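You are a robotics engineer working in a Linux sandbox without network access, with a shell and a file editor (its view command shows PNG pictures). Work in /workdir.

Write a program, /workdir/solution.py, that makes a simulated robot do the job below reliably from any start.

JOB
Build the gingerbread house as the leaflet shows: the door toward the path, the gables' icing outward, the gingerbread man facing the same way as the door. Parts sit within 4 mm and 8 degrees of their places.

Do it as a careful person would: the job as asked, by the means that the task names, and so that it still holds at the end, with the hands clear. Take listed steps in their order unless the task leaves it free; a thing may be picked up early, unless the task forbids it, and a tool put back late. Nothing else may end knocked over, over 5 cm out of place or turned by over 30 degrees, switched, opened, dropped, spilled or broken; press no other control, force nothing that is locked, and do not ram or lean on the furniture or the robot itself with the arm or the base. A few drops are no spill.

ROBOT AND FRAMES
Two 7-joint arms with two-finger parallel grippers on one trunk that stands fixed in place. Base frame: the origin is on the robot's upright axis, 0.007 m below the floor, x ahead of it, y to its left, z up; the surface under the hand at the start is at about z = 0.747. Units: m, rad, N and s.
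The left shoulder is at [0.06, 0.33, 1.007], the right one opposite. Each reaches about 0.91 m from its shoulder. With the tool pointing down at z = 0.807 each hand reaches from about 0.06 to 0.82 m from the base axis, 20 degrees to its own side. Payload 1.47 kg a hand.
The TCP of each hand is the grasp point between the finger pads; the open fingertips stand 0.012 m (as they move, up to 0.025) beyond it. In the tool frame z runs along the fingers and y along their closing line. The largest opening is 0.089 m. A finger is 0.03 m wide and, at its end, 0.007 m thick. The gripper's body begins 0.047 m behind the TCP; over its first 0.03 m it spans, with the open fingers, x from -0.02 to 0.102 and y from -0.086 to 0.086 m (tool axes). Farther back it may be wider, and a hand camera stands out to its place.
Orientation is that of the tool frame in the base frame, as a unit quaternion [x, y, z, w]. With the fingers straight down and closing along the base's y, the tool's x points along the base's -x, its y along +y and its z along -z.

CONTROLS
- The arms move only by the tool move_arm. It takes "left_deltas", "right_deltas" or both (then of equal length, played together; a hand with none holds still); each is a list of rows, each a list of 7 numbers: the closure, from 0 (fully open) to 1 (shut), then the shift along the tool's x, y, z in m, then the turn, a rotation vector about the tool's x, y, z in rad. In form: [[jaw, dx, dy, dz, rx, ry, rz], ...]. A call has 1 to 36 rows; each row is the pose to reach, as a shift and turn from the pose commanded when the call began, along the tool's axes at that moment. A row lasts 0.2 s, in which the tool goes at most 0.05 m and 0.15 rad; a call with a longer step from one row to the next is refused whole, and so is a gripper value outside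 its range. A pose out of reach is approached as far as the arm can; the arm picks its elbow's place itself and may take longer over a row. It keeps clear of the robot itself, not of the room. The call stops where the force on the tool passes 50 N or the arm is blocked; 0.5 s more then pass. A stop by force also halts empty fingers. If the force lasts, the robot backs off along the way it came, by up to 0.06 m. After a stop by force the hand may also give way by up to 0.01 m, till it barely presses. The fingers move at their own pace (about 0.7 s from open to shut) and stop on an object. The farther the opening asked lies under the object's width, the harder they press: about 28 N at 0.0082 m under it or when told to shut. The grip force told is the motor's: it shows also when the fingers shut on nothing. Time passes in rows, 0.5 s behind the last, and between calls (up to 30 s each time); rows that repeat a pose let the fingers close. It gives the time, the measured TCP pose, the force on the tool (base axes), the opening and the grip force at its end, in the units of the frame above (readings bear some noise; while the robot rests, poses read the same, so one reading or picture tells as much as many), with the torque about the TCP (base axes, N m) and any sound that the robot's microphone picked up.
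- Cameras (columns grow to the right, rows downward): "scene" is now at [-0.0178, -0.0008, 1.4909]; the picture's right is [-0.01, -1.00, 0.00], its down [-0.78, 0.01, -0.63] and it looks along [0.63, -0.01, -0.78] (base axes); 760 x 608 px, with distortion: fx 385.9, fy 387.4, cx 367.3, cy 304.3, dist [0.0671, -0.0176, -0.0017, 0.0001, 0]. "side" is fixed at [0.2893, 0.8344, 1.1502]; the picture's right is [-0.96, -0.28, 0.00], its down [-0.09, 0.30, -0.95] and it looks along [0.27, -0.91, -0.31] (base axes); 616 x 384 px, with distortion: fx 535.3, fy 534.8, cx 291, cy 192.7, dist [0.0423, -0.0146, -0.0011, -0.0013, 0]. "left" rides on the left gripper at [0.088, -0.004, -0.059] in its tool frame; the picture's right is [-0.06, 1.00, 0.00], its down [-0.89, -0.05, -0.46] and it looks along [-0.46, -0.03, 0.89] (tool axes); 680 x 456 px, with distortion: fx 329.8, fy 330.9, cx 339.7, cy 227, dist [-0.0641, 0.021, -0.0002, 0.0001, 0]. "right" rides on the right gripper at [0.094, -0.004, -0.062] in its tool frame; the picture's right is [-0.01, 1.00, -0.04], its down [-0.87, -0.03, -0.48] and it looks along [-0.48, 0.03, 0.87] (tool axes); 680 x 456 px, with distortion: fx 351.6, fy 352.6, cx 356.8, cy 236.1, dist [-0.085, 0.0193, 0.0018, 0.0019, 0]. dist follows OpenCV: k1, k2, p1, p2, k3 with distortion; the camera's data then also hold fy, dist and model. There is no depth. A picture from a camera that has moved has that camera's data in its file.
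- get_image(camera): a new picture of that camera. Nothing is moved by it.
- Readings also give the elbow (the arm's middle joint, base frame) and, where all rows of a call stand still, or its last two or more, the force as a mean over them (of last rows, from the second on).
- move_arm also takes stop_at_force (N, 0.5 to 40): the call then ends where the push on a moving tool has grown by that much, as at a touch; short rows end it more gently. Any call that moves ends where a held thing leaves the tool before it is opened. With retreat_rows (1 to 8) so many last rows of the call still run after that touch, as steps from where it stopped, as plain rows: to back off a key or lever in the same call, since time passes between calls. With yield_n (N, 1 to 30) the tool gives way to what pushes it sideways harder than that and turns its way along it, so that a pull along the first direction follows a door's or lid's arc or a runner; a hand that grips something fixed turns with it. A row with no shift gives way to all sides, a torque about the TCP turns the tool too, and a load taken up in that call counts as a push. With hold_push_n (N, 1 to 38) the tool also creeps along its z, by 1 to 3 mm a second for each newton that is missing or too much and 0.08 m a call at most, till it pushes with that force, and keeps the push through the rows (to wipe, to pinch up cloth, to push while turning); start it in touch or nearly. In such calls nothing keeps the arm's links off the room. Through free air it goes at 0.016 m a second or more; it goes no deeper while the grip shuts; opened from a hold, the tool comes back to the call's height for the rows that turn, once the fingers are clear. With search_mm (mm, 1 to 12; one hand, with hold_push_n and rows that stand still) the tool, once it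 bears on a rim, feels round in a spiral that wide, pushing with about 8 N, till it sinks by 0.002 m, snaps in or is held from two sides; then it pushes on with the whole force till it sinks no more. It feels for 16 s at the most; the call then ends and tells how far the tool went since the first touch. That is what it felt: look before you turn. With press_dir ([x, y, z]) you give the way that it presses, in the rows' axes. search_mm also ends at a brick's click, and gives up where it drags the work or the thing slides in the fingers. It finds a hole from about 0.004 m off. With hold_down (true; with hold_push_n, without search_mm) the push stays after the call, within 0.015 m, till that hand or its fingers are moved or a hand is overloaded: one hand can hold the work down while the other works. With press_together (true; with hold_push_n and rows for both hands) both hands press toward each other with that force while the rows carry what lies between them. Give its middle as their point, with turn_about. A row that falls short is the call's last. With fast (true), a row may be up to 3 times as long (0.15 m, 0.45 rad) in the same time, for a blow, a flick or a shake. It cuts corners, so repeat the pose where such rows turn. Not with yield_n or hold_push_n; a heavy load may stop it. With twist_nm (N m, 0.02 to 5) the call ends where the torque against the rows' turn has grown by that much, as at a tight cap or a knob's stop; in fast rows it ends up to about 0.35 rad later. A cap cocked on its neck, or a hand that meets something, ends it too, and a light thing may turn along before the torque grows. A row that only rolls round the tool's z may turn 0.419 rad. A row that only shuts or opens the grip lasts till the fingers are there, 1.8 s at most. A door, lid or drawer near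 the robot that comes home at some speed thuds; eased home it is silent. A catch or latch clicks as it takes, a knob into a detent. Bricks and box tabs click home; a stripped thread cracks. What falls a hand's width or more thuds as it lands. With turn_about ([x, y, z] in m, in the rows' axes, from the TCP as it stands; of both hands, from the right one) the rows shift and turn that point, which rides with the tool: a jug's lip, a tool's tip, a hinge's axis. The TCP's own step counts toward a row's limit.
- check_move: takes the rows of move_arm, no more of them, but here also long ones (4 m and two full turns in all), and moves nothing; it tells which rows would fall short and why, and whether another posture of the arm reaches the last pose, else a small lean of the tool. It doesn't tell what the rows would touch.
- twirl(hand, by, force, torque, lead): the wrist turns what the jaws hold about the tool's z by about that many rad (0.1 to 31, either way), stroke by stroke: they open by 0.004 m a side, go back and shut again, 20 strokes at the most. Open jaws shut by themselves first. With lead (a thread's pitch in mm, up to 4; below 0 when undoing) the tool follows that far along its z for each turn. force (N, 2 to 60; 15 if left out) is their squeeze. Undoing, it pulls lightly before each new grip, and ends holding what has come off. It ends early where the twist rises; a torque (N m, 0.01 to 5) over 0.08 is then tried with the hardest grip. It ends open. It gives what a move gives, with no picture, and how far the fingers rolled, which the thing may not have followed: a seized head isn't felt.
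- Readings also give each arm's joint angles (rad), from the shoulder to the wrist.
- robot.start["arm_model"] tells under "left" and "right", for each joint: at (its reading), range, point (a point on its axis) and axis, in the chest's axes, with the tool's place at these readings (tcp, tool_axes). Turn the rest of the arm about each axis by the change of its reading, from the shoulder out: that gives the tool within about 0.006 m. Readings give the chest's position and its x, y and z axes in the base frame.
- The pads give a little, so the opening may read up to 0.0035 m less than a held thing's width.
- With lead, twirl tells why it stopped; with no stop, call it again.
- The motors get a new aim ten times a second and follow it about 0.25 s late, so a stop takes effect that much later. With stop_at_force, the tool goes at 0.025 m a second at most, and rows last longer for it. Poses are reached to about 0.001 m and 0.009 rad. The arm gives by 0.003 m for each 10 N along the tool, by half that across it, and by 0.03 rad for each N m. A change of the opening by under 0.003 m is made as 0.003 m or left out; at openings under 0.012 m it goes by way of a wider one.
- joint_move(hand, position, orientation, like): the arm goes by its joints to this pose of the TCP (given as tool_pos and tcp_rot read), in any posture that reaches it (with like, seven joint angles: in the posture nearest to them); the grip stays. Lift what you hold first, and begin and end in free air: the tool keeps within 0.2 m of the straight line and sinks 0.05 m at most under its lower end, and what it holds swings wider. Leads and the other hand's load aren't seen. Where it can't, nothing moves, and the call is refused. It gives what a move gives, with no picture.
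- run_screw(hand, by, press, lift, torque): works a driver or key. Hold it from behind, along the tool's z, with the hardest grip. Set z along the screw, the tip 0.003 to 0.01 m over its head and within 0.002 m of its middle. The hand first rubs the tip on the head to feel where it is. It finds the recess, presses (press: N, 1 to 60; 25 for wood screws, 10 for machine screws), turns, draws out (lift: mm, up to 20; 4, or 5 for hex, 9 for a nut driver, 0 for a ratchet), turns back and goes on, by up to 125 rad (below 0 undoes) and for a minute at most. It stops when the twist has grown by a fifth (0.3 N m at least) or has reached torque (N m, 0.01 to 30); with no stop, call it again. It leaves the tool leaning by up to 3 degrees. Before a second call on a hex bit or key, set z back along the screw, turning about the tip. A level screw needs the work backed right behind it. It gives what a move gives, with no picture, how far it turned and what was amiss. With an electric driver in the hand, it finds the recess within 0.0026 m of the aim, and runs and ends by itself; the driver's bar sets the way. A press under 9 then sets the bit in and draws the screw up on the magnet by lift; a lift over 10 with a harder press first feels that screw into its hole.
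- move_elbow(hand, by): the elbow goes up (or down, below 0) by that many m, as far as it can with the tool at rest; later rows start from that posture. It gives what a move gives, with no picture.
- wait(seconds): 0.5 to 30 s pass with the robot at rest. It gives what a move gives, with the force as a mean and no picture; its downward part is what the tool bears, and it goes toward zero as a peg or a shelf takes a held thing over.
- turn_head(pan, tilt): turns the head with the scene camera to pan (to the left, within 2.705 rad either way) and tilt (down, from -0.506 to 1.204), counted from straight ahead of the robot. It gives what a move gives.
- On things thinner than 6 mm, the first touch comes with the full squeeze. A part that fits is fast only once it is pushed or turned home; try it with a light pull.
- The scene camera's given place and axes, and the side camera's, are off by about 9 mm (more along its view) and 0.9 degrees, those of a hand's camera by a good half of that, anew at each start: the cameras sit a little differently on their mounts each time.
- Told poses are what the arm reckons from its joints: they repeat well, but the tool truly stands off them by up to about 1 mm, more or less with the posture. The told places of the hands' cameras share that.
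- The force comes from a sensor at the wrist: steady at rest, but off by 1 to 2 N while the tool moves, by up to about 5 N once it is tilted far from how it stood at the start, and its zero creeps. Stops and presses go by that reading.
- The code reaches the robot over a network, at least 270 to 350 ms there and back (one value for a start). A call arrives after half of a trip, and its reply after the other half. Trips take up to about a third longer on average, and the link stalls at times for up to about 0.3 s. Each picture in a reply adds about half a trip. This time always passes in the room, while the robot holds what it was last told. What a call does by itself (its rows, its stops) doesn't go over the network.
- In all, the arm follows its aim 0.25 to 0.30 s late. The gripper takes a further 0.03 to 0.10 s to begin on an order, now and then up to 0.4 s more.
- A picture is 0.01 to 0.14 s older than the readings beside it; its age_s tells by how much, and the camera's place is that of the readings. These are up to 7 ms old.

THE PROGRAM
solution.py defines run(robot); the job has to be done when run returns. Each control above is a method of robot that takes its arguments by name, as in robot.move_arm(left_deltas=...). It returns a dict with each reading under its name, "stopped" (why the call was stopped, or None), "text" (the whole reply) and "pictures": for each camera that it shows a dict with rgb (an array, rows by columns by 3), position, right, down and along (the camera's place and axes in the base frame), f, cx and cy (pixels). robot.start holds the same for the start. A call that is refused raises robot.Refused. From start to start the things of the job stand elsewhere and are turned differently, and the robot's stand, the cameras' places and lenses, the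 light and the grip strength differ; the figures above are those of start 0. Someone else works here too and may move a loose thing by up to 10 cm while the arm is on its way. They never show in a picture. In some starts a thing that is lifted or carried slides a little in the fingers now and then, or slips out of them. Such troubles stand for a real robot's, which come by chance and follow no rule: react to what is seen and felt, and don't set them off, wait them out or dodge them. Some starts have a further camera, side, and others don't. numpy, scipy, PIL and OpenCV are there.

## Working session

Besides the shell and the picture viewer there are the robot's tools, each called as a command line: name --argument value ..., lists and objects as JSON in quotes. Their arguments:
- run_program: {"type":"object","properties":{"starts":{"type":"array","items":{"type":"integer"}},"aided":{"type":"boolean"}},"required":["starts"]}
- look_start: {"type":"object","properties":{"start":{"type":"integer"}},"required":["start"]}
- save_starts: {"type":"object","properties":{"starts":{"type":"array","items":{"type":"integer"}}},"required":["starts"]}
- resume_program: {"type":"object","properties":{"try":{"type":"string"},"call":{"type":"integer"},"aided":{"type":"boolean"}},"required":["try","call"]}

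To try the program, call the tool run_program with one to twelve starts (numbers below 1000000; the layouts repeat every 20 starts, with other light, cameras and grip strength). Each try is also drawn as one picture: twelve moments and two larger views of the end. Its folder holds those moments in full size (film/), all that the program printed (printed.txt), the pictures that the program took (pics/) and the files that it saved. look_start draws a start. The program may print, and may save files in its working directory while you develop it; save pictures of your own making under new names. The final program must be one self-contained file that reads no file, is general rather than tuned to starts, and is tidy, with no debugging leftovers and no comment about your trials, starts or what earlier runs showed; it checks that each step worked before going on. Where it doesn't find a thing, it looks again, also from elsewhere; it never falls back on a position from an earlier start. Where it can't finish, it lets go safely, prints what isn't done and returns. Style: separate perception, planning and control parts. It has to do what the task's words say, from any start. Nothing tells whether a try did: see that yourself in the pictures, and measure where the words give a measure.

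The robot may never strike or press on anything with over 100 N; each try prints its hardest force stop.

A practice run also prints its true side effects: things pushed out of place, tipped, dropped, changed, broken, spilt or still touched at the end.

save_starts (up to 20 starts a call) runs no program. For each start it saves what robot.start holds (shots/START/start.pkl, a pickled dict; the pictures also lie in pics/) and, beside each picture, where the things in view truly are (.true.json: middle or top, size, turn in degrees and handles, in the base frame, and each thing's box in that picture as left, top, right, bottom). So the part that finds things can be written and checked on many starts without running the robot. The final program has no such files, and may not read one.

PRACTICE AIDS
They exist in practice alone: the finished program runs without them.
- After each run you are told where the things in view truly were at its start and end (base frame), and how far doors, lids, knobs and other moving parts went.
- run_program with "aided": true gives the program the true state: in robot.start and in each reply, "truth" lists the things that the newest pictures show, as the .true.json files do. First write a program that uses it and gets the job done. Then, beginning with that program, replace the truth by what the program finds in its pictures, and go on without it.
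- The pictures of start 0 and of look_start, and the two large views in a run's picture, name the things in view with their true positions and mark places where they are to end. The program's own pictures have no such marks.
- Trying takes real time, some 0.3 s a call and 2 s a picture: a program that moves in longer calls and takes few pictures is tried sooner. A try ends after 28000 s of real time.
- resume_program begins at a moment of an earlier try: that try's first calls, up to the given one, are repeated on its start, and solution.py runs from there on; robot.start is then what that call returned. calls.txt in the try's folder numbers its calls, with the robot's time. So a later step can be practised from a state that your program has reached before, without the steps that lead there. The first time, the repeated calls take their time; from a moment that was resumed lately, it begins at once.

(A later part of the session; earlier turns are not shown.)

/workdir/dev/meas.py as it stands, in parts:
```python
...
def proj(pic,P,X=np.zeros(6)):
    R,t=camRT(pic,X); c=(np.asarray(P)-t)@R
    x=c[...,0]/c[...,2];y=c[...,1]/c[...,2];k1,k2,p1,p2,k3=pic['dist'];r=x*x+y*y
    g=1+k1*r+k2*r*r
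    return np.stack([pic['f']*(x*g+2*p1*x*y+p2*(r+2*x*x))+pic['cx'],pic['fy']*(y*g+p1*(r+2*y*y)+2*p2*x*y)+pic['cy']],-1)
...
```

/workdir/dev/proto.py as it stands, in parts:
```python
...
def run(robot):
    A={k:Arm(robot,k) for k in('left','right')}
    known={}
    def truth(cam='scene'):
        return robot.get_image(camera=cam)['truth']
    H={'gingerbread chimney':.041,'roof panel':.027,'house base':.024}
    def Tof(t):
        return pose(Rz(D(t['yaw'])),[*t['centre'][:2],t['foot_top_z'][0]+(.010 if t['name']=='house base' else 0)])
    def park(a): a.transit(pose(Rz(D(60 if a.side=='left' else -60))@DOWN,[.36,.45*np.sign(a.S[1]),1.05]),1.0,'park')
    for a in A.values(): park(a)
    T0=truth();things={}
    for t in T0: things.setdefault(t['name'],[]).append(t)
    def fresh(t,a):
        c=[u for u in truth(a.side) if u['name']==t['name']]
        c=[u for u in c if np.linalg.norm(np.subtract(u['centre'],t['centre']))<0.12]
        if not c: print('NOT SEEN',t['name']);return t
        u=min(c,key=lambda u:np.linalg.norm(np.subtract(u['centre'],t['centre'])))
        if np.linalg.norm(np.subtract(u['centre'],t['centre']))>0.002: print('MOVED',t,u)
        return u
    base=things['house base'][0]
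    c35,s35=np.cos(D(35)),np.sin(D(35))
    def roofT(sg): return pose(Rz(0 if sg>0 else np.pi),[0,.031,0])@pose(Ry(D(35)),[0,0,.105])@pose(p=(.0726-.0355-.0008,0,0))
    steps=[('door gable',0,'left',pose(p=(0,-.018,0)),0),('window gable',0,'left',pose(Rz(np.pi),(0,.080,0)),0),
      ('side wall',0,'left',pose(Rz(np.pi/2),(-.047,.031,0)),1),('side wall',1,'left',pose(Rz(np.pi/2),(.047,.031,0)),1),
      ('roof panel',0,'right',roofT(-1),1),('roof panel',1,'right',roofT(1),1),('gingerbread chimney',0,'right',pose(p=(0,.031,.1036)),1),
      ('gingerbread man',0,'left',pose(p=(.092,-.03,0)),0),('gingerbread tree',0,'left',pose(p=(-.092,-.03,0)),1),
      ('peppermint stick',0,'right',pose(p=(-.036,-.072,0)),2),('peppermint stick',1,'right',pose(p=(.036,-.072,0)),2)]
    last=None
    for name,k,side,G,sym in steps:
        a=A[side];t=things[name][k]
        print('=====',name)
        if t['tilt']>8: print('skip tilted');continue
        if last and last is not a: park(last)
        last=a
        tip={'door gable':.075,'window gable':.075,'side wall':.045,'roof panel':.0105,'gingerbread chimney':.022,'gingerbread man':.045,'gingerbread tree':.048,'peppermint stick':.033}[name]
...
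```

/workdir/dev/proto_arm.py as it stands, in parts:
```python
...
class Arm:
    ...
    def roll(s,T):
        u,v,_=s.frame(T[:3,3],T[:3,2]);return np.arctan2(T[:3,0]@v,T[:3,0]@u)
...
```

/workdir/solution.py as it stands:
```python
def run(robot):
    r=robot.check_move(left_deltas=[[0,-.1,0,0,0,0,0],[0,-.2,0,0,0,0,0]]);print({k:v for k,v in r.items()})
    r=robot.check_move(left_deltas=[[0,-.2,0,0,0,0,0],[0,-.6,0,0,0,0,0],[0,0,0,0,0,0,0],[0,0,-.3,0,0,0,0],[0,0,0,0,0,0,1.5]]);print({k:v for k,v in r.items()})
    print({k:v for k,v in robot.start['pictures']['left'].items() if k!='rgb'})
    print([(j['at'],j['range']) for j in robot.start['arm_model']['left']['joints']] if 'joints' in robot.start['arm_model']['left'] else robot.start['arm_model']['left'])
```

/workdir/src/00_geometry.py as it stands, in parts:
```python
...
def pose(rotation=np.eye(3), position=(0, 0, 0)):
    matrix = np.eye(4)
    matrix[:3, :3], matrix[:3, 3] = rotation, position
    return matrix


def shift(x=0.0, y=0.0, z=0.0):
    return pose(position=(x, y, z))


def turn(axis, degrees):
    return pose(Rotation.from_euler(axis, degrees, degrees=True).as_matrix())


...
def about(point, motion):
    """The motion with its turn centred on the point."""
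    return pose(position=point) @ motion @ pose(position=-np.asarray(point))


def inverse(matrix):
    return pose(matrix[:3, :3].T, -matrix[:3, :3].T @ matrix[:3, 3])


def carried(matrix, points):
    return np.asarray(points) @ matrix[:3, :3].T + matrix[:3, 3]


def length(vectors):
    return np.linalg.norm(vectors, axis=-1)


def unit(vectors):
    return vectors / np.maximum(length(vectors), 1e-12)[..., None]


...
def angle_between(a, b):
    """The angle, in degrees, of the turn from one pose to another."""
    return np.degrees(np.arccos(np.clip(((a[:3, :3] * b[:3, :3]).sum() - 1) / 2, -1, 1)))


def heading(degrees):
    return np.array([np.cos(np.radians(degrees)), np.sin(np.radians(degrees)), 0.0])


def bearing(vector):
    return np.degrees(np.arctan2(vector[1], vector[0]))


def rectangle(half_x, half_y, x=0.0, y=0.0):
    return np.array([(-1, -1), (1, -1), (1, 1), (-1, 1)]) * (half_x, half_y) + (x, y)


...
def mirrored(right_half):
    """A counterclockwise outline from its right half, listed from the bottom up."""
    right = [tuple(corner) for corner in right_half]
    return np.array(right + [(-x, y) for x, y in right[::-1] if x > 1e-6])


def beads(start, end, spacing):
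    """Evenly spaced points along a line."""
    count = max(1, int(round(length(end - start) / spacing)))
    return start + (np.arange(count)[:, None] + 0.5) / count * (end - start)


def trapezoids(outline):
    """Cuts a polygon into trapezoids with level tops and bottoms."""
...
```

```bash
cd /workdir; cat > src/10_models.py <<'E'

# ======================================================================================
# Models
# ======================================================================================

SPACING = 0.004
THICKNESS = 0.008
UPRIGHT = turn("x", 90)  # lays a plate's drawing into its x-z plane, the iced face toward -y
PITCH = 35.0
RIDGE_Y, RIDGE_Z = 0.031, 0.105
SLAB, BOARD = 0.010, 0.009


@dataclass
class Pinch:
    """A way to hold a part: the pads close along the frame's y onto the patch (x, z)."""
    frame: np.ndarray
    width: float
    patch: np.ndarray
    area: float
    play: float = 0.008
    angles: tuple = tuple(range(0, 360, 15))
    offsets: tuple = (0.0,)
    penalty: float = 0.0


class Shape:
    """A rigid thing with its origin under its middle."""

    def __init__(self, name):
        self.name = name
        self.edges = np.zeros((0, 4, 3))  # point, direction, and the normals of the two faces
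        self.solids = np.zeros((0, 6, 4))  # convex pieces, as planes
        self.skin = np.zeros((0, 3))
        self.icing = np.zeros((0, 3, 3))  # point, direction, normal
        self.paint = {}  # colour -> points and normals
        self.same = [IDENTITY]  # turns that change nothing
        self.alike = [IDENTITY]  # turns that change only the decoration
        self.rests = [((0, 0, -1), 0)]  # sides it can rest on, and the regrips from there to upright
        self.pinches = []

    def line(self, start, end, normal, other):
        points = beads(start, end, SPACING)
        rest = np.broadcast_to([unit(end - start), normal, other], (len(points), 3, 3))
        self.edges = np.concatenate([self.edges, np.concatenate([points[:, None], rest], 1)])

    def loop(self, outline, level, frame=IDENTITY, facing=1, walls=1):
        """The edges round a level face; walls is 1 round a block, -1 round a hole, 0 round a print."""
        corners = carried(frame, np.c_[outline, np.full(len(outline), level)])
        axis = frame[:3, 2]
        for start, end in zip(corners, np.roll(corners, -1, 0)):
            wall = walls * np.cross(unit(end - start), axis) if walls else facing * axis
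            self.line(start, end, facing * axis, wall)

    def prism(self, outline, low, high, frame=IDENTITY, colour=None, edges=True):
        lower, upper = (carried(frame, np.c_[outline, np.full(len(outline), h)]) for h in (low, high))
        axis = frame[:3, 2]
        sides = np.cross(unit(np.roll(lower, -1, 0) - lower), axis)
        if edges:
            self.loop(outline, low, frame, -1)
            self.loop(outline, high, frame)
            for k in range(len(outline)):
                self.line(lower[k], upper[k], sides[k - 1], sides[k])
        for piece in trapezoids(outline):
            corners = carried(frame, np.c_[piece, np.full(4, low)])
            normals = np.cross(unit(np.roll(corners, -1, 0) - corners), axis)
            normals[0], normals[2] = -frame[:3, 1], frame[:3, 1]
            planes = np.r_[np.c_[normals, dot(normals, corners)],
                           [[*-axis, -axis @ lower[0]], [*axis, axis @ upper[0]]]]
            self.solids = np.concatenate([self.solids, planes[None]])
        inside = filling(outline)
        faces = [(carried(frame, np.c_[inside, np.full(len(inside), h)]), s * axis)
                 for h, s in ((low, -1), (high, 1))]
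        rim = [lower, upper]
        for k in range(len(outline)):
            foot = beads(lower[k], lower[(k + 1) % len(outline)], SPACING)
            wall = foot[:, None] + beads(low * axis, high * axis, SPACING) - low * axis
            faces.append((wall.reshape(-1, 3), sides[k]))
            rim += [foot, foot + (high - low) * axis]
        self.skin = np.concatenate([self.skin, *rim, *(points for points, _ in faces)])
        for points, normal in faces if colour else ():
            self.coat(colour, points, normal)

    def coat(self, colour, points, normal):
        patch = np.stack([points, np.broadcast_to(normal, points.shape)], 1)
        self.paint[colour] = np.concatenate([self.paint.get(colour, np.zeros((0, 2, 3))), patch])

    def pipe(self, drawing, level, frame):
        """A line of white icing."""
        corners = carried(frame, np.c_[drawing, np.full(len(drawing), level)])
        for start, end in zip(corners, corners[1:]):
            points = beads(start, end, 0.003)
            rest = np.broadcast_to([unit(end - start), frame[:3, 2]], (len(points), 2, 3))
            self.icing = np.concatenate([self.icing, np.concatenate([points[:, None], rest], 1)])

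    @property
    def middle(self):
        return (self.skin.min(0) + self.skin.max(0)) / 2

    @property
    def radius(self):
        return length(self.skin - self.middle).max()


def filling(outline, spacing=SPACING):
    """Points spread over the inside of a polygon."""
    low, high = outline.min(0), outline.max(0)
    axes = [beads(low[k:k + 1], high[k:k + 1], spacing)[:, 0] for k in (0, 1)]
    contour = (outline * 1000).astype(np.float32)
    return np.array([p for p in itertools.product(*axes)
                     if cv2.pointPolygonTest(contour, (p[0] * 1000, p[1] * 1000), True) > 0.4])


def plate(name, outline, colour="baked"):
    shape = Shape(name)
    shape.prism(outline, -THICKNESS / 2, THICKNESS / 2, UPRIGHT, colour)
    shape.pinches.append(Pinch(IDENTITY, THICKNESS, filling(outline, 0.002), 5e-4,
                               offsets=(0, -0.008, 0.008, -0.018, 0.018)))
    return shape


def edge_pinch(frame, width, low, high, **options):
    """Holding a plate by two of its edges, which run from low to high along the frame's z."""
    patch = filling(rectangle(THICKNESS / 2, (high - low) / 2, 0, (high + low) / 2), 0.002)
    return Pinch(frame, width, patch, 1.0e-4, penalty=0.5, **options)


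FACE = THICKNESS / 2 + 0.0005
FLAT = [((0, 1, 0), 1), ((0, -1, 0), 1)]


def gable(name):
    shape = plate(name, mirrored([(0.0505, 0), (0.0505, 0.056), (0.0593, 0.050), (0.070, 0.0645),
                                  (0.0642, 0.0683), (0.0595, 0.0633), (0, RIDGE_Z)]))
    shape.pipe(np.array([(-0.047, 0.064), (0, 0.0975), (0.047, 0.064)]), FACE, UPRIGHT)
    if name == "door gable":
        shape.pipe(arc(0.0083, 0, 0.077, 0, 360, 15), FACE, UPRIGHT)
        shape.pipe(np.r_[[(0.014, 0.02)], arc(0.014, 0, 0.042, 0, 180, 10), [(-0.014, 0.02)]], FACE, UPRIGHT)
    else:
        shape.pipe(arc(0.019, 0, 0.054, 0, 360, 31), FACE, UPRIGHT)
        shape.pipe(np.array([(-0.017, 0.054), (0.017, 0.054)]), FACE, UPRIGHT)
        shape.pipe(np.array([(0, 0.037), (0, 0.071)]), FACE, UPRIGHT)
    shape.alike = [IDENTITY, turn("z", 180)]
    shape.rests += [((s * 0.957, 0, -0.289), 1) for s in (-1, 1)] + [(side, 2) for side, _ in FLAT]
    for flip in shape.alike:  # too wide for the jaws, but for the wedge of foot and slope
        frame = flip @ shift(0.0505, 0, 0) @ turn("y", PITCH / 2) @ shift(-0.043, 0, 0.0283) @ turn("x", 90) \
            @ turn("y", 90)
        shape.pinches.append(edge_pinch(frame, 0.078, 0.0, 0.03, play=0.0055, angles=(90, 270), offsets=(0,)))
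    return shape


def side_wall():
    shape = plate("side wall", rectangle(0.044, 0.034, 0, 0.034))
    for frame, x in itertools.product((UPRIGHT, turn("z", 180) @ UPRIGHT), (-0.0205, 0.0205)):
        for bar in (-1, 0, 1):
            shape.pipe(np.array([(x + bar * 0.0115, 0.024), (x + bar * 0.0115, 0.051)]), FACE, frame)
            shape.pipe(np.array([(x - 0.0115, 0.0375 + bar * 0.0135), (x + 0.0115, 0.0375 + bar * 0.0135)]),
                       FACE, frame)
    shape.same = [IDENTITY, turn("z", 180)]
    shape.alike = [IDENTITY, about((0, 0, 0.034), turn("x", 180))]
    shape.rests += [((1, 0, 0), 1), ((0, 1, 0), 2), ((0, 0, 1), 2)]
    shape.pinches.append(edge_pinch(shift(z=0.034) @ turn("x", 90) @ turn("y", 90), 0.068, -0.044, 0.044,
                                    offsets=(0, -0.012, 0.012)))
    return shape


def man():
    half = [(0.015, 0), (0.0145, 0.010), (0.0105, 0.035), (0.021, 0.036), (0.024, 0.041), (0.021, 0.046),
            (0.008, 0.048), *arc(0.0105, 0, 0.0575, -45, 90, 8)]
    shape = plate("gingerbread man", mirrored(half))
    shape.pipe(arc(0.007, 0, 0.058, 215, 325, 6), FACE, UPRIGHT)
    for side in (-1, 1):
        shape.pipe(np.array([(side * 0.018, 0.036), (side * 0.018, 0.044)]), FACE, UPRIGHT)
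        shape.pipe(np.array([(side * 0.0035, 0.0605), (side * 0.0045, 0.0605)]), FACE, UPRIGHT)
    shape.alike = [IDENTITY, turn("z", 180)]
    shape.rests += FLAT
    shape.pinches.append(edge_pinch(turn("z", 90), 0.047, 0.037, 0.045))
    return shape


def tree():
    shape = plate("tree", mirrored([(0.0145, 0), (0.0145, 0.018), (0.027, 0.018), (0.013, 0.037), (0.020, 0.037),
                                    (0.008, 0.055), (0.013, 0.055), (0, 0.074)]), "green")
    shape.same = [IDENTITY, turn("z", 180)]
    shape.rests += FLAT[:1]
    shape.pinches.append(edge_pinch(turn("z", 90), 0.039, 0.035, 0.039))
    return shape


def roof_panel():
    shape = Shape("roof panel")
    shape.prism(rectangle(0.0355, 0.062), 0, THICKNESS, colour="baked")
    shape.prism(arc(0.0095), THICKNESS, 0.023, colour="red")
    shape.prism(arc(0.0062), 0.026, 0.027, colour="red")
    shape.same = [IDENTITY, turn("z", 180)]
    shape.rests += [((0, 1, 0), 1), ((1, 0, 0), 1), ((0, 0, 1), 2), ((0.545, 0, 0.838), 2), ((0, 0.322, 0.947), 2)]
    gumdrop = filling(rectangle(0.003, 0.007, 0, 0.016), 0.002)
    shape.pinches = [Pinch(turn("z", yaw), 0.019, gumdrop, 7e-5, offsets=(0, -0.005, 0.005, -0.01, 0.01),
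                           penalty=0.1 * bool(yaw % 90)) for yaw in range(0, 180, 30)]
    shape.pinches.append(edge_pinch(shift(z=THICKNESS / 2) @ turn("z", 90) @ turn("y", 90), 0.071, -0.062, 0.062,
                                    offsets=(0, -0.015, 0.015)))
    return shape


def chimney():
    shape = Shape("chimney")
    side = np.array([(-0.016, 0), (0, 0.0112), (0.016, 0), (0.016, 0.037), (-0.016, 0.037)])
    shape.prism(side, -0.013, 0.013, UPRIGHT, "baked")
    shape.prism(rectangle(0.0165, 0.0135), 0.037, 0.041, colour="white")
    shape.same = [IDENTITY, turn("z", 180)]
    shape.rests += [((1, 0, 0), 1), ((0, 1, 0), 1), ((0, 0, 1), 2)]
    shape.pinches = [Pinch(turn("z", yaw), width, filling(rectangle(half, 0.0145, 0, 0.0265), 0.002), 4e-4,
                           play=0.01, offsets=(0, -0.005, 0.005))
                     for yaw, width, half in ((0, 0.0265, 0.016), (90, 0.0325, 0.013))]
    return shape


def stick():
    shape = Shape("peppermint stick")
    shape.prism(arc(0.006), 0, 0.055)
    for band in range(11):
        for point in arc(0.006):
            shape.coat(("white", "red")[band % 2], np.array([[*point, 0.0025 + 0.005 * band]]), unit(np.r_[point, 0]))
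    for level in np.arange(1, 11) * 0.005:
        ring = np.c_[arc(0.006, count=10, last=324), np.full(10, level)]
        for start, end in zip(ring, np.roll(ring, -1, 0)):
            outward = np.cross(unit(end - start), UP)
            shape.line(start, end, outward, outward)
    flips = (IDENTITY, about((0, 0, 0.0275), turn("y", 180)))
    shape.same = [flip @ turn("z", yaw) for flip in flips for yaw in range(0, 360, 15)]
    shape.rests += [((1, 0, 0), 1)]
    shape.pinches = [Pinch(IDENTITY, 0.012, filling(rectangle(0.002, 0.0275, 0, 0.0275), 0.002), 8e-5,
                           angles=tuple(range(90, 181, 15)), offsets=(0, -0.006, 0.006, -0.012, 0.012))]
    return shape


def house_base():
    shape = Shape("house base")
    shape.prism(rectangle(0.125, 0.100), -SLAB, 0, colour="white", edges=False)
    shape.loop(rectangle(0.1237, 0.0988), 0, walls=0)
    shape.prism(rectangle(0.056, 0.058, 0, RIDGE_Y), 0, 0.0106, edges=False)
    shape.loop(rectangle(0.0413, 0.0433, 0, RIDGE_Y), 0.0106)
    shape.loop(rectangle(0.0522, 0.0542, 0, RIDGE_Y), 0.0125, walls=-1)
    for y, colour in ((-0.044, "red"), (-0.064, "green"), (-0.084, "red")):
        shape.loop(arc(0.0085, 0, y), 0, walls=0)
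        shape.coat(colour, np.c_[arc(0.004, 0, y), np.zeros(20)], UP)
    for side, colour in ((-1, "green"), (1, "baked")):
        shape.prism(rectangle(0.0208, 0.0106, side * 0.092, -0.030), 0, 0.010, colour=colour)
        shape.prism(arc(0.0104, side * 0.036, -0.072), 0, 0.0128)
        shape.loop(arc(0.0064, side * 0.036, -0.072), 0.0128, walls=-1)
    return shape


def rack_board():
    shape = Shape("rack board")
    shape.prism(rectangle(0.075, 0.135), -BOARD, 0, colour="grey")
    for half, x, y in ((0.0215, -0.043, -0.118), (0.0215, 0.043, -0.118), (0.0515, 0, -0.063), (0.0515, 0, -0.011),
                       (0.058, 0, 0.047), (0.058, 0, 0.112)):
        shape.prism(rectangle(half, 0.0106, x, y), 0, 0.011)
    shape.alike = [IDENTITY, turn("z", 180)]
    return shape


def roof_board():
    shape = Shape("roof board")
    shape.prism(rectangle(0.095, 0.145), -BOARD, 0, colour="grey")
    for y in (0.0, 0.075):
        shape.prism(arc(0.0115, -0.063, y), 0, 0.014)
    shape.alike = [IDENTITY, turn("z", 180)]
    return shape


def leaflet():
    shape = Shape("leaflet")
    shape.prism(rectangle(0.21, 0.14, 0, 0.14), -0.003, 0, shift(y=-0.0965) @ turn("x", 71), "white")
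    return shape


def fingertip(opening):
    """How far the fingertips stand beyond the TCP: the fingers swing on links."""
    return np.sqrt(0.055 ** 2 - (opening / 2 - 0.009) ** 2) - 0.0302


def gripper_boxes(opening):
    """The gripper and wrist as boxes (low corner, high corner) in the tool frame; the fingers come first."""
    gap, tip = opening / 2, fingertip(opening)
    boxes = []
    for inner, outer, back, front in ((0, 0.007, 0.020, 0), (0, 0.013, 0.038, 0.020), (0.001, 0.025, 0.050, 0.038),
                                      (0.001, 0.036, 0.070, 0.050)):
        boxes += [((-0.015, gap + inner, tip - back), (0.015, gap + outer, tip - front)),
                  ((-0.015, -gap - outer, tip - back), (0.015, -gap - inner, tip - front))]
    wide = max(0.062, gap + 0.042)
    boxes += [((-0.022, -wide, -0.10), (0.022, wide, -0.047)), ((0, -0.035, -0.11), (0.112, 0.035, -0.047)),
              ((-0.045, -0.055, -0.29), (0.045, 0.055, -0.09))]
    return np.array(boxes)


BASE, RACK_BOARD, ROOF_BOARD, LEAFLET = house_base(), rack_board(), roof_board(), leaflet()
DOOR_GABLE, WINDOW_GABLE, SIDE_WALL = gable("door gable"), gable("window gable"), side_wall()
ROOF_PANEL, CHIMNEY, MAN, TREE, STICK = roof_panel(), chimney(), man(), tree(), stick()


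def roof_place(yaw):
    return shift(0, RIDGE_Y, RIDGE_Z) @ turn("z", yaw) @ turn("y", PITCH) @ shift(x=0.0363)


# The leaflet's steps, with the places in the frame of the base, whose path runs toward -y.
STEPS = [
    (DOOR_GABLE, shift(0, RIDGE_Y - 0.049)),
    (WINDOW_GABLE, shift(0, RIDGE_Y + 0.049) @ turn("z", 180)),
    (SIDE_WALL, shift(0.047, RIDGE_Y) @ turn("z", 90)),
    (SIDE_WALL, shift(-0.047, RIDGE_Y) @ turn("z", 90)),
    (ROOF_PANEL, roof_place(180)),
    (ROOF_PANEL, roof_place(0)),
    (CHIMNEY, shift(0, RIDGE_Y, 0.1036)),
    (MAN, shift(0.092, -0.030)),
    (TREE, shift(-0.092, -0.030)),
    (STICK, shift(-0.036, -0.072)),
    (STICK, shift(0.036, -0.072)),
]

E
cat > build.py <<'E'
import glob,sys
def text(extra=()):
    return ''.join(open(f).read() for f in sorted(glob.glob('/workdir/src/*.py'))).rstrip()+'\n'+''.join('\n\n'+open(f).read() for f in extra)
if __name__=='__main__':
    open('/workdir/solution.py','w').write(text(sys.argv[1:]))
open('/workdir/dev/lib.py','w').write(text())
E
python3 build.py; cd dev; python3 - <<'E'
import time;t=time.time()
from lib import *
print(time.time()-t)
for s in (BASE,RACK_BOARD,ROOF_BOARD,LEAFLET,DOOR_GABLE,SIDE_WALL,ROOF_PANEL,CHIMNEY,MAN,TREE,STICK): print(s.name,len(s.edges),len(s.solids),len(s.skin),len(s.icing),{k:len(v) for k,v in s.paint.items()})
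import meas,pickle
S=pickle.load(open('../runs/004_start9/shots.pkl','rb'))
pl=pickle.load(open('pleft.pkl','rb'));XL=np.array([pl['X%d'%i] for i in range(6)])
ims=[]
for i in (45,53,46,47,54,55):
    s=S[i];T=pose(Rotation.from_quat(s['rep']['left_tcp_rot']).as_matrix(),s['rep']['left_tool_pos'])
    im=s['pic']['rgb'][:,:,::-1].copy()
    if s['cam']=='side':
        c=meas.proj(s['pic'],carried(T,[0,0,-.05])).astype(int);k=3;x0=np.clip(c[0]-113,0,600);y0=max(c[1]-76,0)
    else: k=1;x0=y0=0
    im=cv2.resize(np.pad(im,((0,300),(0,300),(0,0)))[y0:y0+456//k,x0:x0+680//k],(680,456),interpolation=cv2.INTER_CUBIC)
    im=(255*(im/255)**.6).astype(np.uint8)
    for b in gripper_boxes(s['rep']['left_width'])[:8 if k==1 else 99]:
        C=np.array(list(itertools.product(*b.T)));uv=(meas.proj(s['pic'],carried(T,C),XL if k==1 else np.zeros(6))-[x0,y0])*k
        for a,c in itertools.combinations(range(8),2):
            if bin(a^c).count('1')==1 and abs(uv[[a,c]]).max()<1500: cv2.line(im,tuple(uv[a].astype(int)),tuple(uv[c].astype(int)),(0,255,0),1)
    ims.append(im)
cv2.imwrite('/tmp/a.png',np.vstack([np.hstack(ims[k:k+2]) for k in (0,2,4)]))
E
```

```text
0.4743032455444336
house base 850 24 10126 0 {'white': 6648, 'red': 40, 'green': 180, 'baked': 160}
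rack board 1152 7 9012 0 {'grey': 5592}
roof board 728 21 8296 0 {'grey': 7392}
leaflet 704 1 15758 0 {'white': 15050}
door gable 252 12 1606 84 {'baked': 1354}
side wall 164 1 1068 204 {'baked': 904}
roof panel 384 21 1828 0 {'baked': 1312, 'red': 152}
chimney 166 4 628 0 {'baked': 336, 'white': 142}
gingerbread man 174 14 510 13 {'baked': 336}
tree 152 4 534 0 {'green': 382}
peppermint stick 420 10 370 0 {'white': 120, 'red': 100}
```

View /tmp/a.png

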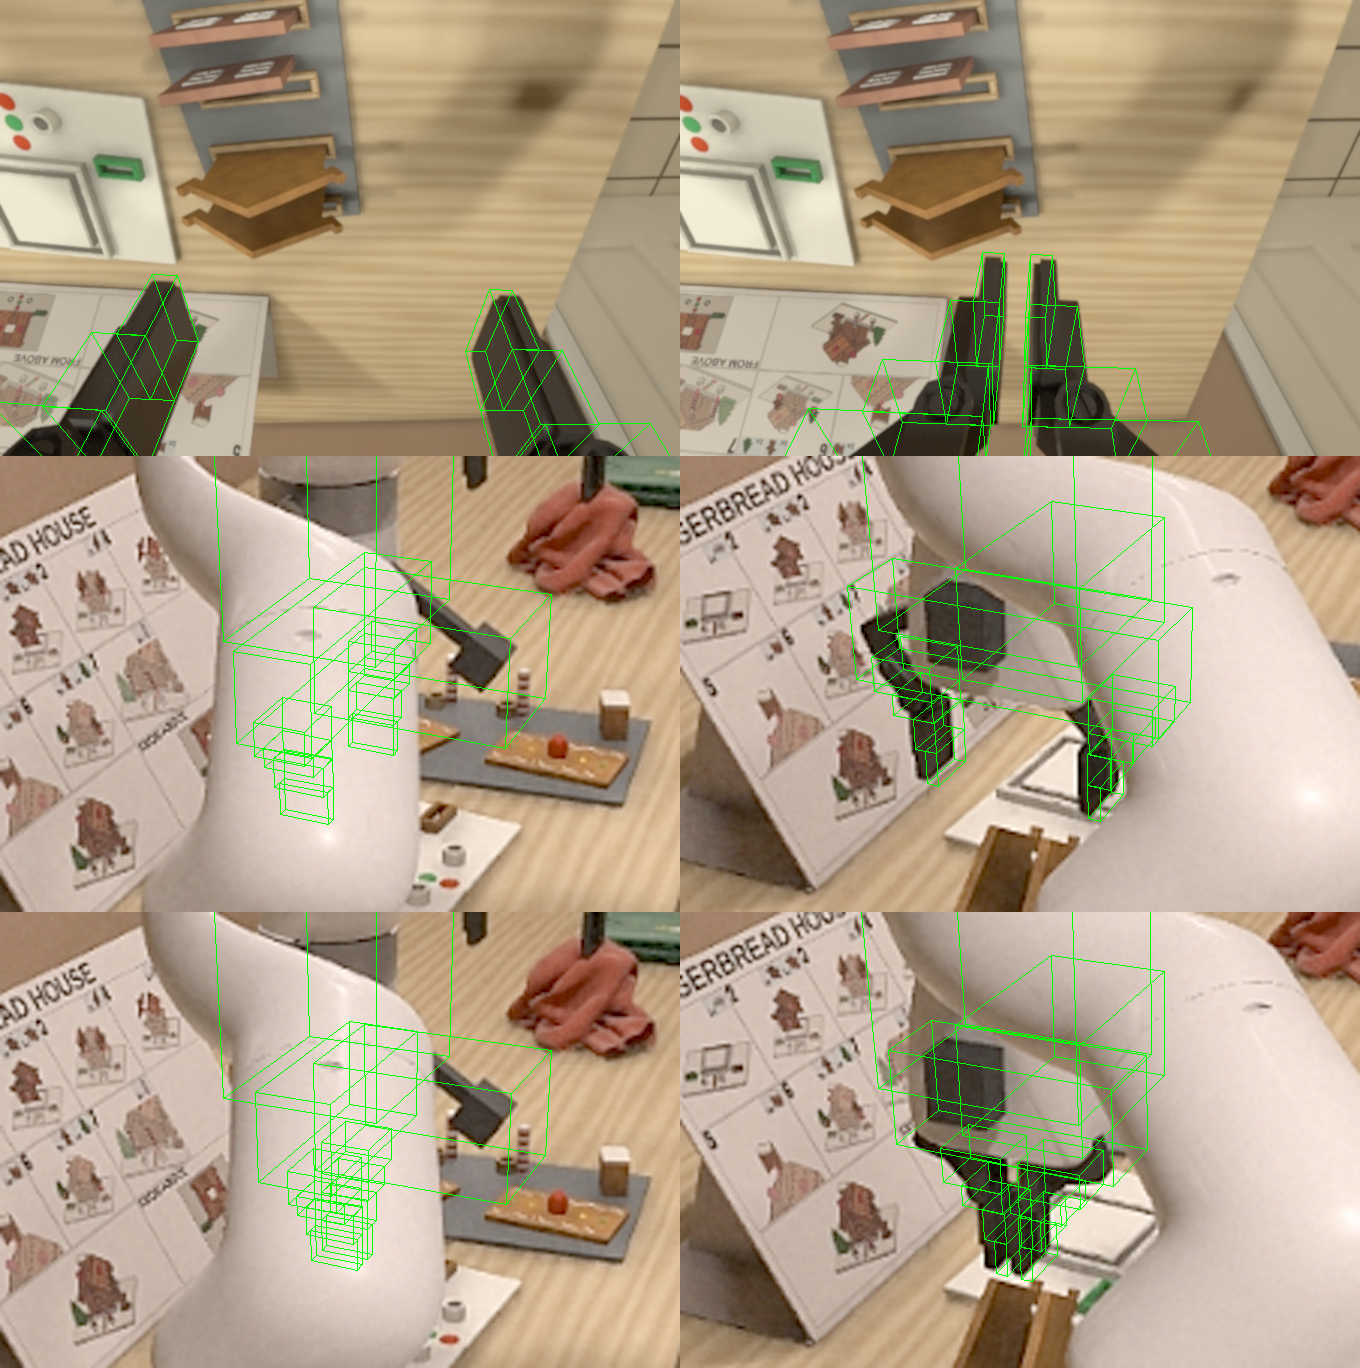

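```bash
cd /workdir; sed -i 's/((0, -0.035, -0.11), (0.112, 0.035, -0.047))/((0, -0.028, -0.11), (0.110, 0.028, -0.047))/' src/10_models.py
cat > src/15_scene.py <<'E'

@dataclass(eq=False)
class Thing:
    shape: Shape
    pose: np.ndarray
    score: float = 0.0

    @property
    def middle(self):
        return carried(self.pose, self.shape.middle)

    @property
    def points(self):
        return carried(self.pose, self.shape.skin)


@dataclass
class Scene:
    """What is known of the table."""
    table: float
    fixtures: list = field(default_factory=list)
    parts: list = field(default_factory=list)
    unseen: float = 0.12  # how high things may stand that have not been found

    def fixture(self, shape):
        return next((thing for thing in self.fixtures if thing.shape is shape), None)

    def things(self, without=()):
        return [thing for thing in self.fixtures + self.parts if thing not in without]

    def points(self, without=()):
        return np.concatenate([np.zeros((0, 3))] + [thing.points for thing in self.things(without)])

    def ground(self, points):
        """The height of the table, board or base slab under the points."""
        height = np.full(np.shape(points)[:-1], self.table)
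        for thing in self.fixtures:
            if thing.shape is not LEAFLET:
                local = carried(inverse(thing.pose), points)
                inside = (np.abs(local[..., :2]) < thing.shape.skin[:, :2].max(0)).all(-1)
                height = np.where(inside, np.maximum(height, thing.pose[2, 3]), height)
        return height

E
cat > src/30_paths.py <<'E'

# ======================================================================================
# Planning
# ======================================================================================

SHOULDERS = {"left": np.array([0.06, 0.33, 1.007]), "right": np.array([0.06, -0.33, 1.007])}
UPPER_ARM, FOREARM, WRIST_OFFSET, TOOL_LENGTH = 0.2977, 0.3512, 0.076, 0.2468
HAND_DOWN = turn("y", 180)
IMPOSSIBLE = 1e3


def wrist_frame(side, positions, axes):
    """The two directions that the tool's roll is counted from, and the wrist as seen from the shoulder."""
    flange = positions - TOOL_LENGTH * axes - SHOULDERS[side]
    out = unit(flange - dot(flange, axes)[..., None] * axes)
    return out, np.cross(axes, out), flange - WRIST_OFFSET * out


def roll_of(side, poses):
    out, across, _ = wrist_frame(side, poses[..., :3, 3], poses[..., :3, 2])
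    return np.arctan2(dot(poses[..., :3, 0], across), dot(poses[..., :3, 0], out))


def strain(side, poses):
    """How awkward tool poses are for an arm; IMPOSSIBLE or more where it cannot take them."""
    axes = poses[..., :3, 2]
    wrist = wrist_frame(side, poses[..., :3, 3], axes)[2]
    reach, roll = length(wrist), np.abs(roll_of(side, poses))
    corner = np.arccos(np.clip((FOREARM ** 2 + reach ** 2 - UPPER_ARM ** 2) / (2 * FOREARM * reach), -1, 1))
    pitch = corner + 0.22 - np.arcsin(wrist[..., 2] / reach)
    forearm = unit(wrist * (1, 1, 0)) * np.cos(pitch)[..., None] - UP * np.sin(pitch)[..., None]
    bend = np.arccos(np.clip(dot(forearm, axes), -1, 1))
    cost = (40 * np.maximum(0, reach - 0.59) + 30 * np.maximum(0, 0.25 - reach) + 3 * np.maximum(0, roll - 2.3)
            + 6 * np.maximum(0, 0.45 - bend) + 3 * np.maximum(0, bend - 1.9) + 2 * (1 + axes[..., 2]))
    return cost + IMPOSSIBLE * ((reach > 0.638) | (reach < 0.17) | (roll > 2.85) | (axes[..., 2] > 0.15))


def gripper_points(opening, spacing=0.02):
    points = []
    for low, high in gripper_boxes(opening):
        counts = np.ceil((high - low) / spacing).astype(int) + 1
        cells = np.array(list(itertools.product(*map(range, counts))))
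        outer = ((cells == 0) | (cells == counts - 1)).any(1)
        points.append(low + cells[outer] / (counts - 1) * (high - low))
    return np.concatenate(points)


def thinned(points, spacing):
    """About one of the points for each cell, the outermost where there is a choice."""
    points = points[np.argsort(-length(points - points.mean(0)))]
    return points[np.unique(np.floor(points / spacing), axis=0, return_index=True)[1]]


class Relief:
    """The heights of all that stands on the table, widened by a margin."""
    CELL, CORNER, SIZE = 0.004, np.array([-0.1, -1.0]), (330, 500)

    def __init__(self, scene, margin, without=()):
        heights = np.full(self.SIZE, scene.table + scene.unseen, np.float32)
        points = scene.points(without)
        np.maximum.at(heights, self.cells(points), points[:, 2])
        size = 2 * int(round(margin / self.CELL)) + 1
        self.heights = cv2.dilate(heights, cv2.getStructuringElement(cv2.MORPH_ELLIPSE, (size, size)))

    def cells(self, points):
        index = np.clip(((points[..., :2] - self.CORNER) / self.CELL).astype(int), 0, np.array(self.SIZE) - 1)
        return index[..., 0], index[..., 1]

    def clearance(self, poses, points):
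        """How far the points, carried by each of the poses, stay above it."""
        placed = points @ np.swapaxes(poses[..., :3, :3], -1, -2) + poses[..., None, :3, 3]
        return (placed[..., 2] - self.heights[self.cells(placed)]).min(-1)


def blended(side, start, end, positions, progress):
    """Tool poses at the positions, turning from start to end in a way that the wrist can follow."""
    axes = unit(start[:3, 2] + progress[:, None] * (end[:3, 2] - start[:3, 2]))
    rolls = roll_of(side, start) + progress * (roll_of(side, end) - roll_of(side, start))
    out, across, _ = wrist_frame(side, positions, axes)
    sideways = out * np.cos(rolls)[:, None] + across * np.sin(rolls)[:, None]
    poses = np.tile(IDENTITY, (len(positions), 1, 1))
    poses[:, :3] = np.stack([sideways, np.cross(axes, sideways), axes, positions], -1)
    return poses


def routes(side, scene, start, end, opening, load=None, without=()):
    """Paths between two tool poses, the best first; load is the held part's points in the tool frame.

    The hand follows the relief. A part is brittle, so it goes round things rather than over them.
    """
    bodies = [(gripper_points(opening), Relief(scene, 0.012, without), 0.02 if load is None else 0.012)]
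    if load is not None:
        bodies.append((thinned(load, 0.008), Relief(scene, 0.007, without), 0.011))
    a, b = start[:3, 3], end[:3, 3]
    share = np.linspace(0, 1, 61)
    ways = [((a + b) / 2, (0, 1))]
    if length(a - b) > 0.05:
        spread = np.arange(-0.2, 0.21, 0.05) if load is not None else (-0.2, -0.1, 0, 0.1)
        turns = ((0, 1), (0.45, 1), (0, 0.55), (0.35, 0.65)) if angle_between(start, end) > 25 else ((0, 1),)
        ways += [((a + b) / 2 + (x, y, 0), span) for x in spread for y in spread for span in turns]
    found = []
    for via, (first, last) in ways:
        positions = np.stack([np.interp(share, (0, 0.5, 1), column) for column in zip(a, via, b)], 1)
        poses = blended(side, start, end, positions, np.clip((share - first) / (last - first), 0, 1))
        lack = np.max([margin - relief.clearance(poses, points) for points, relief, margin in bodies], 0)
        heights = positions[:, 2] + (np.maximum(lack, 0) if load is None else lack)
        heights[[0, -1]] = np.maximum(heights[[0, -1]], (a[2], b[2]))
        swing = length(np.diff(poses[:, :3, 0], axis=0))
        steps = length(np.diff(positions[:, :2], axis=0)) + 0.07 * swing
        along = np.r_[0, np.cumsum(steps)]
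        poses[:, 2, 3] = (heights[None] - 1.2 * np.abs(along[:, None] - along[None])).max(1)
        poses = np.concatenate([start[None], poses, end[None]])
        steps = length(np.diff(poses[:, :3, 3], axis=0)) + np.r_[0, 0.07 * swing, 0]
        fall = 0.0
        if load is not None:
            fall = (poses[1:, 2, :3] @ bodies[1][0].T).min(1) + poses[1:, 2, 3] - scene.table
        awkward = strain(side, poses[1:-1])
        found.append(((steps * (1 + fall / 0.02)).sum() + 0.2 * awkward.max(), len(found), poses))
        if load is None and len(found) == 1 and awkward.max() < 2.5 and lack.max() < 0.06:
            yield found.pop()[2]
    for cost, _, poses in sorted(found, key=lambda route: route[:2]):
        if cost < 0.2 * IMPOSSIBLE:
            yield poses


def viewpoints(side, scene, now, mount, opening, target, slant, azimuth, distance, roll=None):
    """Tool poses, the best first, that show the target from about that side, clear of the fingers."""
    def direction(tilt, around):
        return heading(around) * np.sin(np.radians(tilt)) + UP * np.cos(np.radians(tilt))

    wanted = direction(slant, azimuth)
    sides = [wanted] + [direction(tilt, around) for tilt in (8, 20, 32, 44) for around in range(0, 360, 20)]
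    cameras = []
    for away in sides:
        right = unit(np.cross((1, 0, 0), away))
        camera = pose(np.array([right, np.cross(-away, right), -away]).T, target + distance * away)
        cameras += [camera @ turn("z", spin) @ turn("x", -6) for spin in range(0, 360, 20)]
    cameras = np.array(cameras)
    poses = cameras @ inverse(mount)
    astray = np.arccos(np.clip(unit(cameras[:, :3, 3] - target) @ wanted, -1, 1))
    twist = np.abs(roll_of(side, poses) - (roll_of(side, now) if roll is None else roll))
    costs = 6 * astray + (0.25 if roll is None else 2) * twist + strain(side, poses)
    relief, points = Relief(scene, 0.02), gripper_points(opening)
    for k in np.argsort(costs):
        if costs[k] < IMPOSSIBLE and relief.clearance(poses[k], points) > 0.025:
            yield poses[k]


def parking(side):
    outward = np.sign(SHOULDERS[side][1])
    return shift(0.30, 0.50 * outward, 1.07) @ turn("z", 110 * outward) @ HAND_DOWN

E
cat > src/40_control.py <<'E'

# ======================================================================================
# Control
# ======================================================================================

FULL_OPENING = 0.089
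MOST_ROWS = 36


class Trouble(Exception):
    """A step did not go as planned."""


class Dropped(Trouble):
    """The held part has left the fingers."""


def in_steps(poses, step, turning=7.0):
    """The path through the poses, cut into rows of at most that length and turn."""
    poses = np.array(poses)
    sizes = [max(length(b[:3, 3] - a[:3, 3]) / step, angle_between(a, b) / turning) + 1e-6
             for a, b in zip(poses, poses[1:])]
    along = np.r_[0, np.cumsum(sizes)]
    bends = dot(*(unit(np.diff(poses[:, :3, 3], axis=0))[part] for part in (slice(1, None), slice(-1))))
    corners = [0, *along[1:-1][(bends < 0.85) & (np.minimum(sizes[1:], sizes[:-1]) > 0.01)], along[-1]]
    rows = []
    for first, last in zip(corners, corners[1:]):
        for mark in np.linspace(first, last, int(np.ceil(last - first)) + 1)[1:]:
            k = min(np.searchsorted(along, mark), len(sizes))
            a, b, share = poses[k - 1], poses[k], (mark - along[k - 1]) / sizes[k - 1]
            swing = Rotation.from_matrix(a[:3, :3].T @ b[:3, :3]).as_rotvec()
            rows.append(pose(a[:3, :3] @ Rotation.from_rotvec(share * swing).as_matrix(),
                             a[:3, 3] + share * (b[:3, 3] - a[:3, 3])))
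    return rows


class Arm:
    """One arm. Rows count from the commanded pose, which is kept as aim; pose is the measured one."""

    def __init__(self, robot, side):
        self.robot, self.side = robot, side
        self.read(robot.start)
        self.aim = self.pose.copy()
        self.opening = FULL_OPENING
        self.held_width = None

    def read(self, reply):
        rotation = Rotation.from_quat(reply[f"{self.side}_tcp_rot"]).as_matrix()
        self.pose = pose(rotation, reply[f"{self.side}_tool_pos"])
        self.width = reply[f"{self.side}_width"]
        self.squeeze = reply[f"{self.side}_gripper_force"]

    def deltas(self, poses):
        jaw = float(np.clip(1 - self.opening / FULL_OPENING, 0, 1))
        steps = [inverse(self.aim) @ target for target in poses]
        return {f"{self.side}_deltas": [
            [jaw, *step[:3, 3].tolist(), *Rotation.from_matrix(step[:3, :3]).as_rotvec().tolist()] for step in steps]}

    def can_follow(self, poses):
        rows = in_steps([self.aim, *poses], 0.05)
        rows = [rows[k] for k in np.unique(np.linspace(0, len(rows) - 1, MOST_ROWS).round().astype(int))]
        try:
            return "fall short" not in self.robot.check_move(**self.deltas(rows))["text"]
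        except self.robot.Refused:
            return False

    def follow(self, poses, step=0.04, touch=None):
        """Moves through the poses. With touch (N) it stops at such a push, and tells whether it did."""
        rows = in_steps([self.aim, *poses], step)
        for first in range(0, len(rows), MOST_ROWS):
            if self.send(rows[first:first + MOST_ROWS], touch):
                return True
        return False

    def send(self, rows, touch=None):
        reply = self.robot.move_arm(**self.deltas(rows), **({"stop_at_force": touch} if touch else {}))
        before, stopped = self.aim, reply["stopped"] or ""
        self.read(reply)
        touched = "as much as was asked" in stopped
        if touched:
            way = unit(rows[-1][:3, 3] - before[:3, 3])
            self.aim = pose(position=way * dot(self.pose[:3, 3] - before[:3, 3], way)) @ before
        elif stopped or "out of reach" in reply["text"] or length((self.pose - rows[-1])[:3, 3]) > 0.008:
            self.aim = self.pose.copy()
            if "left the tool" not in stopped:
                raise Trouble(f"the {self.side} arm was held up")
        else:
            self.aim = rows[-1].copy()
            self.aim[:3, 3] += 0.15 * (self.pose - self.aim)[:3, 3]
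        if "left the tool" in stopped or (self.held_width and self.width < self.held_width - 0.0035):
            self.held_width = None
            raise Dropped("the part slipped out of the fingers")
        return touched

    def travel(self, paths, step=0.04):
        """Follows the first of the paths that the arm can take, and tells whether there was one."""
        for path in itertools.islice(paths, 4):
            if self.can_follow(path[1:]):
                self.follow(path[1:], step)
                return True
        return False

    def open(self, opening):
        self.held_width = None
        if abs(opening - self.opening) > 0.001:
            self.opening = opening
            self.send([self.aim] * 2)

E
cat > dev/collect.py <<'E'
def run(robot):
    import pickle
    arms={s:Arm(robot,s) for s in SHOULDERS}
    mounts={}
    for s,a in arms.items():
        p=robot.start['pictures'][s];mounts[s]=inverse(a.pose)@pose(np.array([p['right'],p['down'],p['along']]).T,p['position'])
    scene=Scene(0.745,unseen=0.17);shots=[]
    def shoot(tag,cam):
        r=robot.get_image(camera=cam);shots.append(dict(tag=tag,cam=cam,pic=r['pictures'][cam],tool=arms[cam].pose if cam in arms else None,width=arms[cam].width if cam in arms else None,truth=r.get('truth')));return r.get('truth')
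    def go(a,T): return a.travel(routes(a.side,scene,a.aim,T,a.opening))
    for a in arms.values():
        if not go(a,parking(a.side)): print('no park')
    robot.turn_head(pan=0,tilt=0.9)
    truth=shoot('head','scene');scene.unseen=.12
    for t in truth:
        sh={'house base':BASE,'gingerbread board':RACK_BOARD,'roof board':ROOF_BOARD,'gingerbread leaflet':LEAFLET}.get(t['name'])
        if sh:
            scene.table=t['foot_top_z'][0]
            scene.fixtures.append(Thing(sh,shift(*t['centre'][:2],t['foot_top_z'][0]+(0 if sh is LEAFLET else .01))@turn('z',t['yaw'])))
    def look(tag,a,target,slant,az,d,roll=None):
        for T in itertools.islice(viewpoints(a.side,scene,a.aim,mounts[a.side],a.opening,target,slant,az,d,roll),5):
            try:
                if go(a,T): shoot(tag,a.side);return
            except Trouble as e: print(e)
            print('retry',tag)
        print('no view',tag)
    for side,sh in (('right',ROOF_BOARD),('left',RACK_BOARD)):
        a=arms[side];B=scene.fixture(BASE).pose;sg=1 if side=='left' else -1
        home=bearing(SHOULDERS[side]-B[:3,3])
        for roll,slant,az,d in ((2.2,35,-20,.30),(1.1,12,-90,.26),(0,12,180,.32),(0,35,0,.30),(-1.1,38,70,.27),(-2.2,8,0,.30)):
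            look('base',a,B[:3,3],slant,home+sg*az,d,-sg*roll)
        P=scene.fixture(sh).pose
        if sh is RACK_BOARD: L=[(0,-.09,30,-90),(0,-.06,10,0),(0,-.09,35,70),(0,0,28,180),(0,.08,35,-90),(0,.06,5,0),(0,.08,35,90),(0,0,30,0)]
        else: L=[(0,-.06,30,-90),(0,-.04,30,180),(0,0,5,0),(0,.05,30,130),(0,.05,30,40),(0,-.03,30,-20)]
        for x,y,slant,az in L: look(side,a,carried(P,[x,y,.03]),slant,bearing(P[:3,0])+az,.27)
        go(a,parking(side))
    for s in shots: s['pic']['rgb']=cv2.imencode('.png',s['pic']['rgb'])[1]
    pickle.dump(dict(shots=shots,mounts=mounts),open('shots.pkl','wb'))
E
python3 build.py dev/collect.py
```

```text
(no output)
```

run_program --starts '[2]' --aided true

```text
start 2: the program crashed; ended at 39 s after 24 calls; force stops 0; side effects: none; picture: runs/015_start2/film.png
truly, at the start (base frame, m): house base middle [0.646, 0.046, 0.759], turned -101.0 degrees; door gable middle [0.607, 0.282, 0.808], turned 81.0 degrees; window gable middle [0.693, 0.278, 0.808], turned 88.0 degrees; side wall middle [0.516, 0.284, 0.79], turned 88.0 degrees; roof panel middle [0.497, -0.177, 0.769], turned 60.0 degrees; side wall middle [0.57, 0.283, 0.79], turned 88.0 degrees; roof panel middle [0.645, -0.217, 0.769], turned 70.0 degrees; gingerbread chimney middle [0.446, -0.232, 0.776], turned 60.0 degrees; gingerbread tree middle [0.465, 0.328, 0.793], turned 88.0 degrees; gingerbread man middle [0.462, 0.244, 0.79], turned 88.0 degrees; peppermint stick middle [0.556, -0.246, 0.783], turned -109.0 degrees; peppermint stick middle [0.606, -0.279, 0.783], turned 56.0 degrees; gingerbread board middle [0.578, 0.282, 0.757], turned -92.0 degrees; roof board middle [0.567, -0.215, 0.758], turned -112.0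 degrees
truly, at the end (base frame, m): house base middle [0.646, 0.046, 0.759], turned -101.0 degrees; door gable middle [0.607, 0.282, 0.808], turned 81.0 degrees; window gable middle [0.693, 0.278, 0.808], turned 88.0 degrees; side wall middle [0.516, 0.284, 0.79], turned 88.0 degrees; roof panel middle [0.497, -0.177, 0.769], turned 60.0 degrees; side wall middle [0.57, 0.283, 0.79], turned 88.0 degrees; roof panel middle [0.645, -0.217, 0.769], turned 70.0 degrees; gingerbread chimney middle [0.446, -0.232, 0.776], turned 60.0 degrees; gingerbread tree middle [0.465, 0.328, 0.793], turned 88.0 degrees; gingerbread man middle [0.462, 0.244, 0.79], turned 88.0 degrees; peppermint stick middle [0.556, -0.246, 0.783], turned -109.0 degrees; peppermint stick middle [0.606, -0.279, 0.783], turned 56.0 degrees; gingerbread leaflet middle [0.896, 0.041, 0.879], turned -85.0 degrees; roof board middle [0.567, -0.215, 0.758], turned -112.0 degrees; gingerbread board middle [0.578, 0.282, 0.757], turned -92.0 degrees
Traceback (most recent call last):
  File "solution.py", line 769, in run
    P=scene.fixture(sh).pose
      ^^^^^^^^^^^^^^^^^^^^^^
AttributeError: 'NoneType' object has no attribute 'pose'
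```

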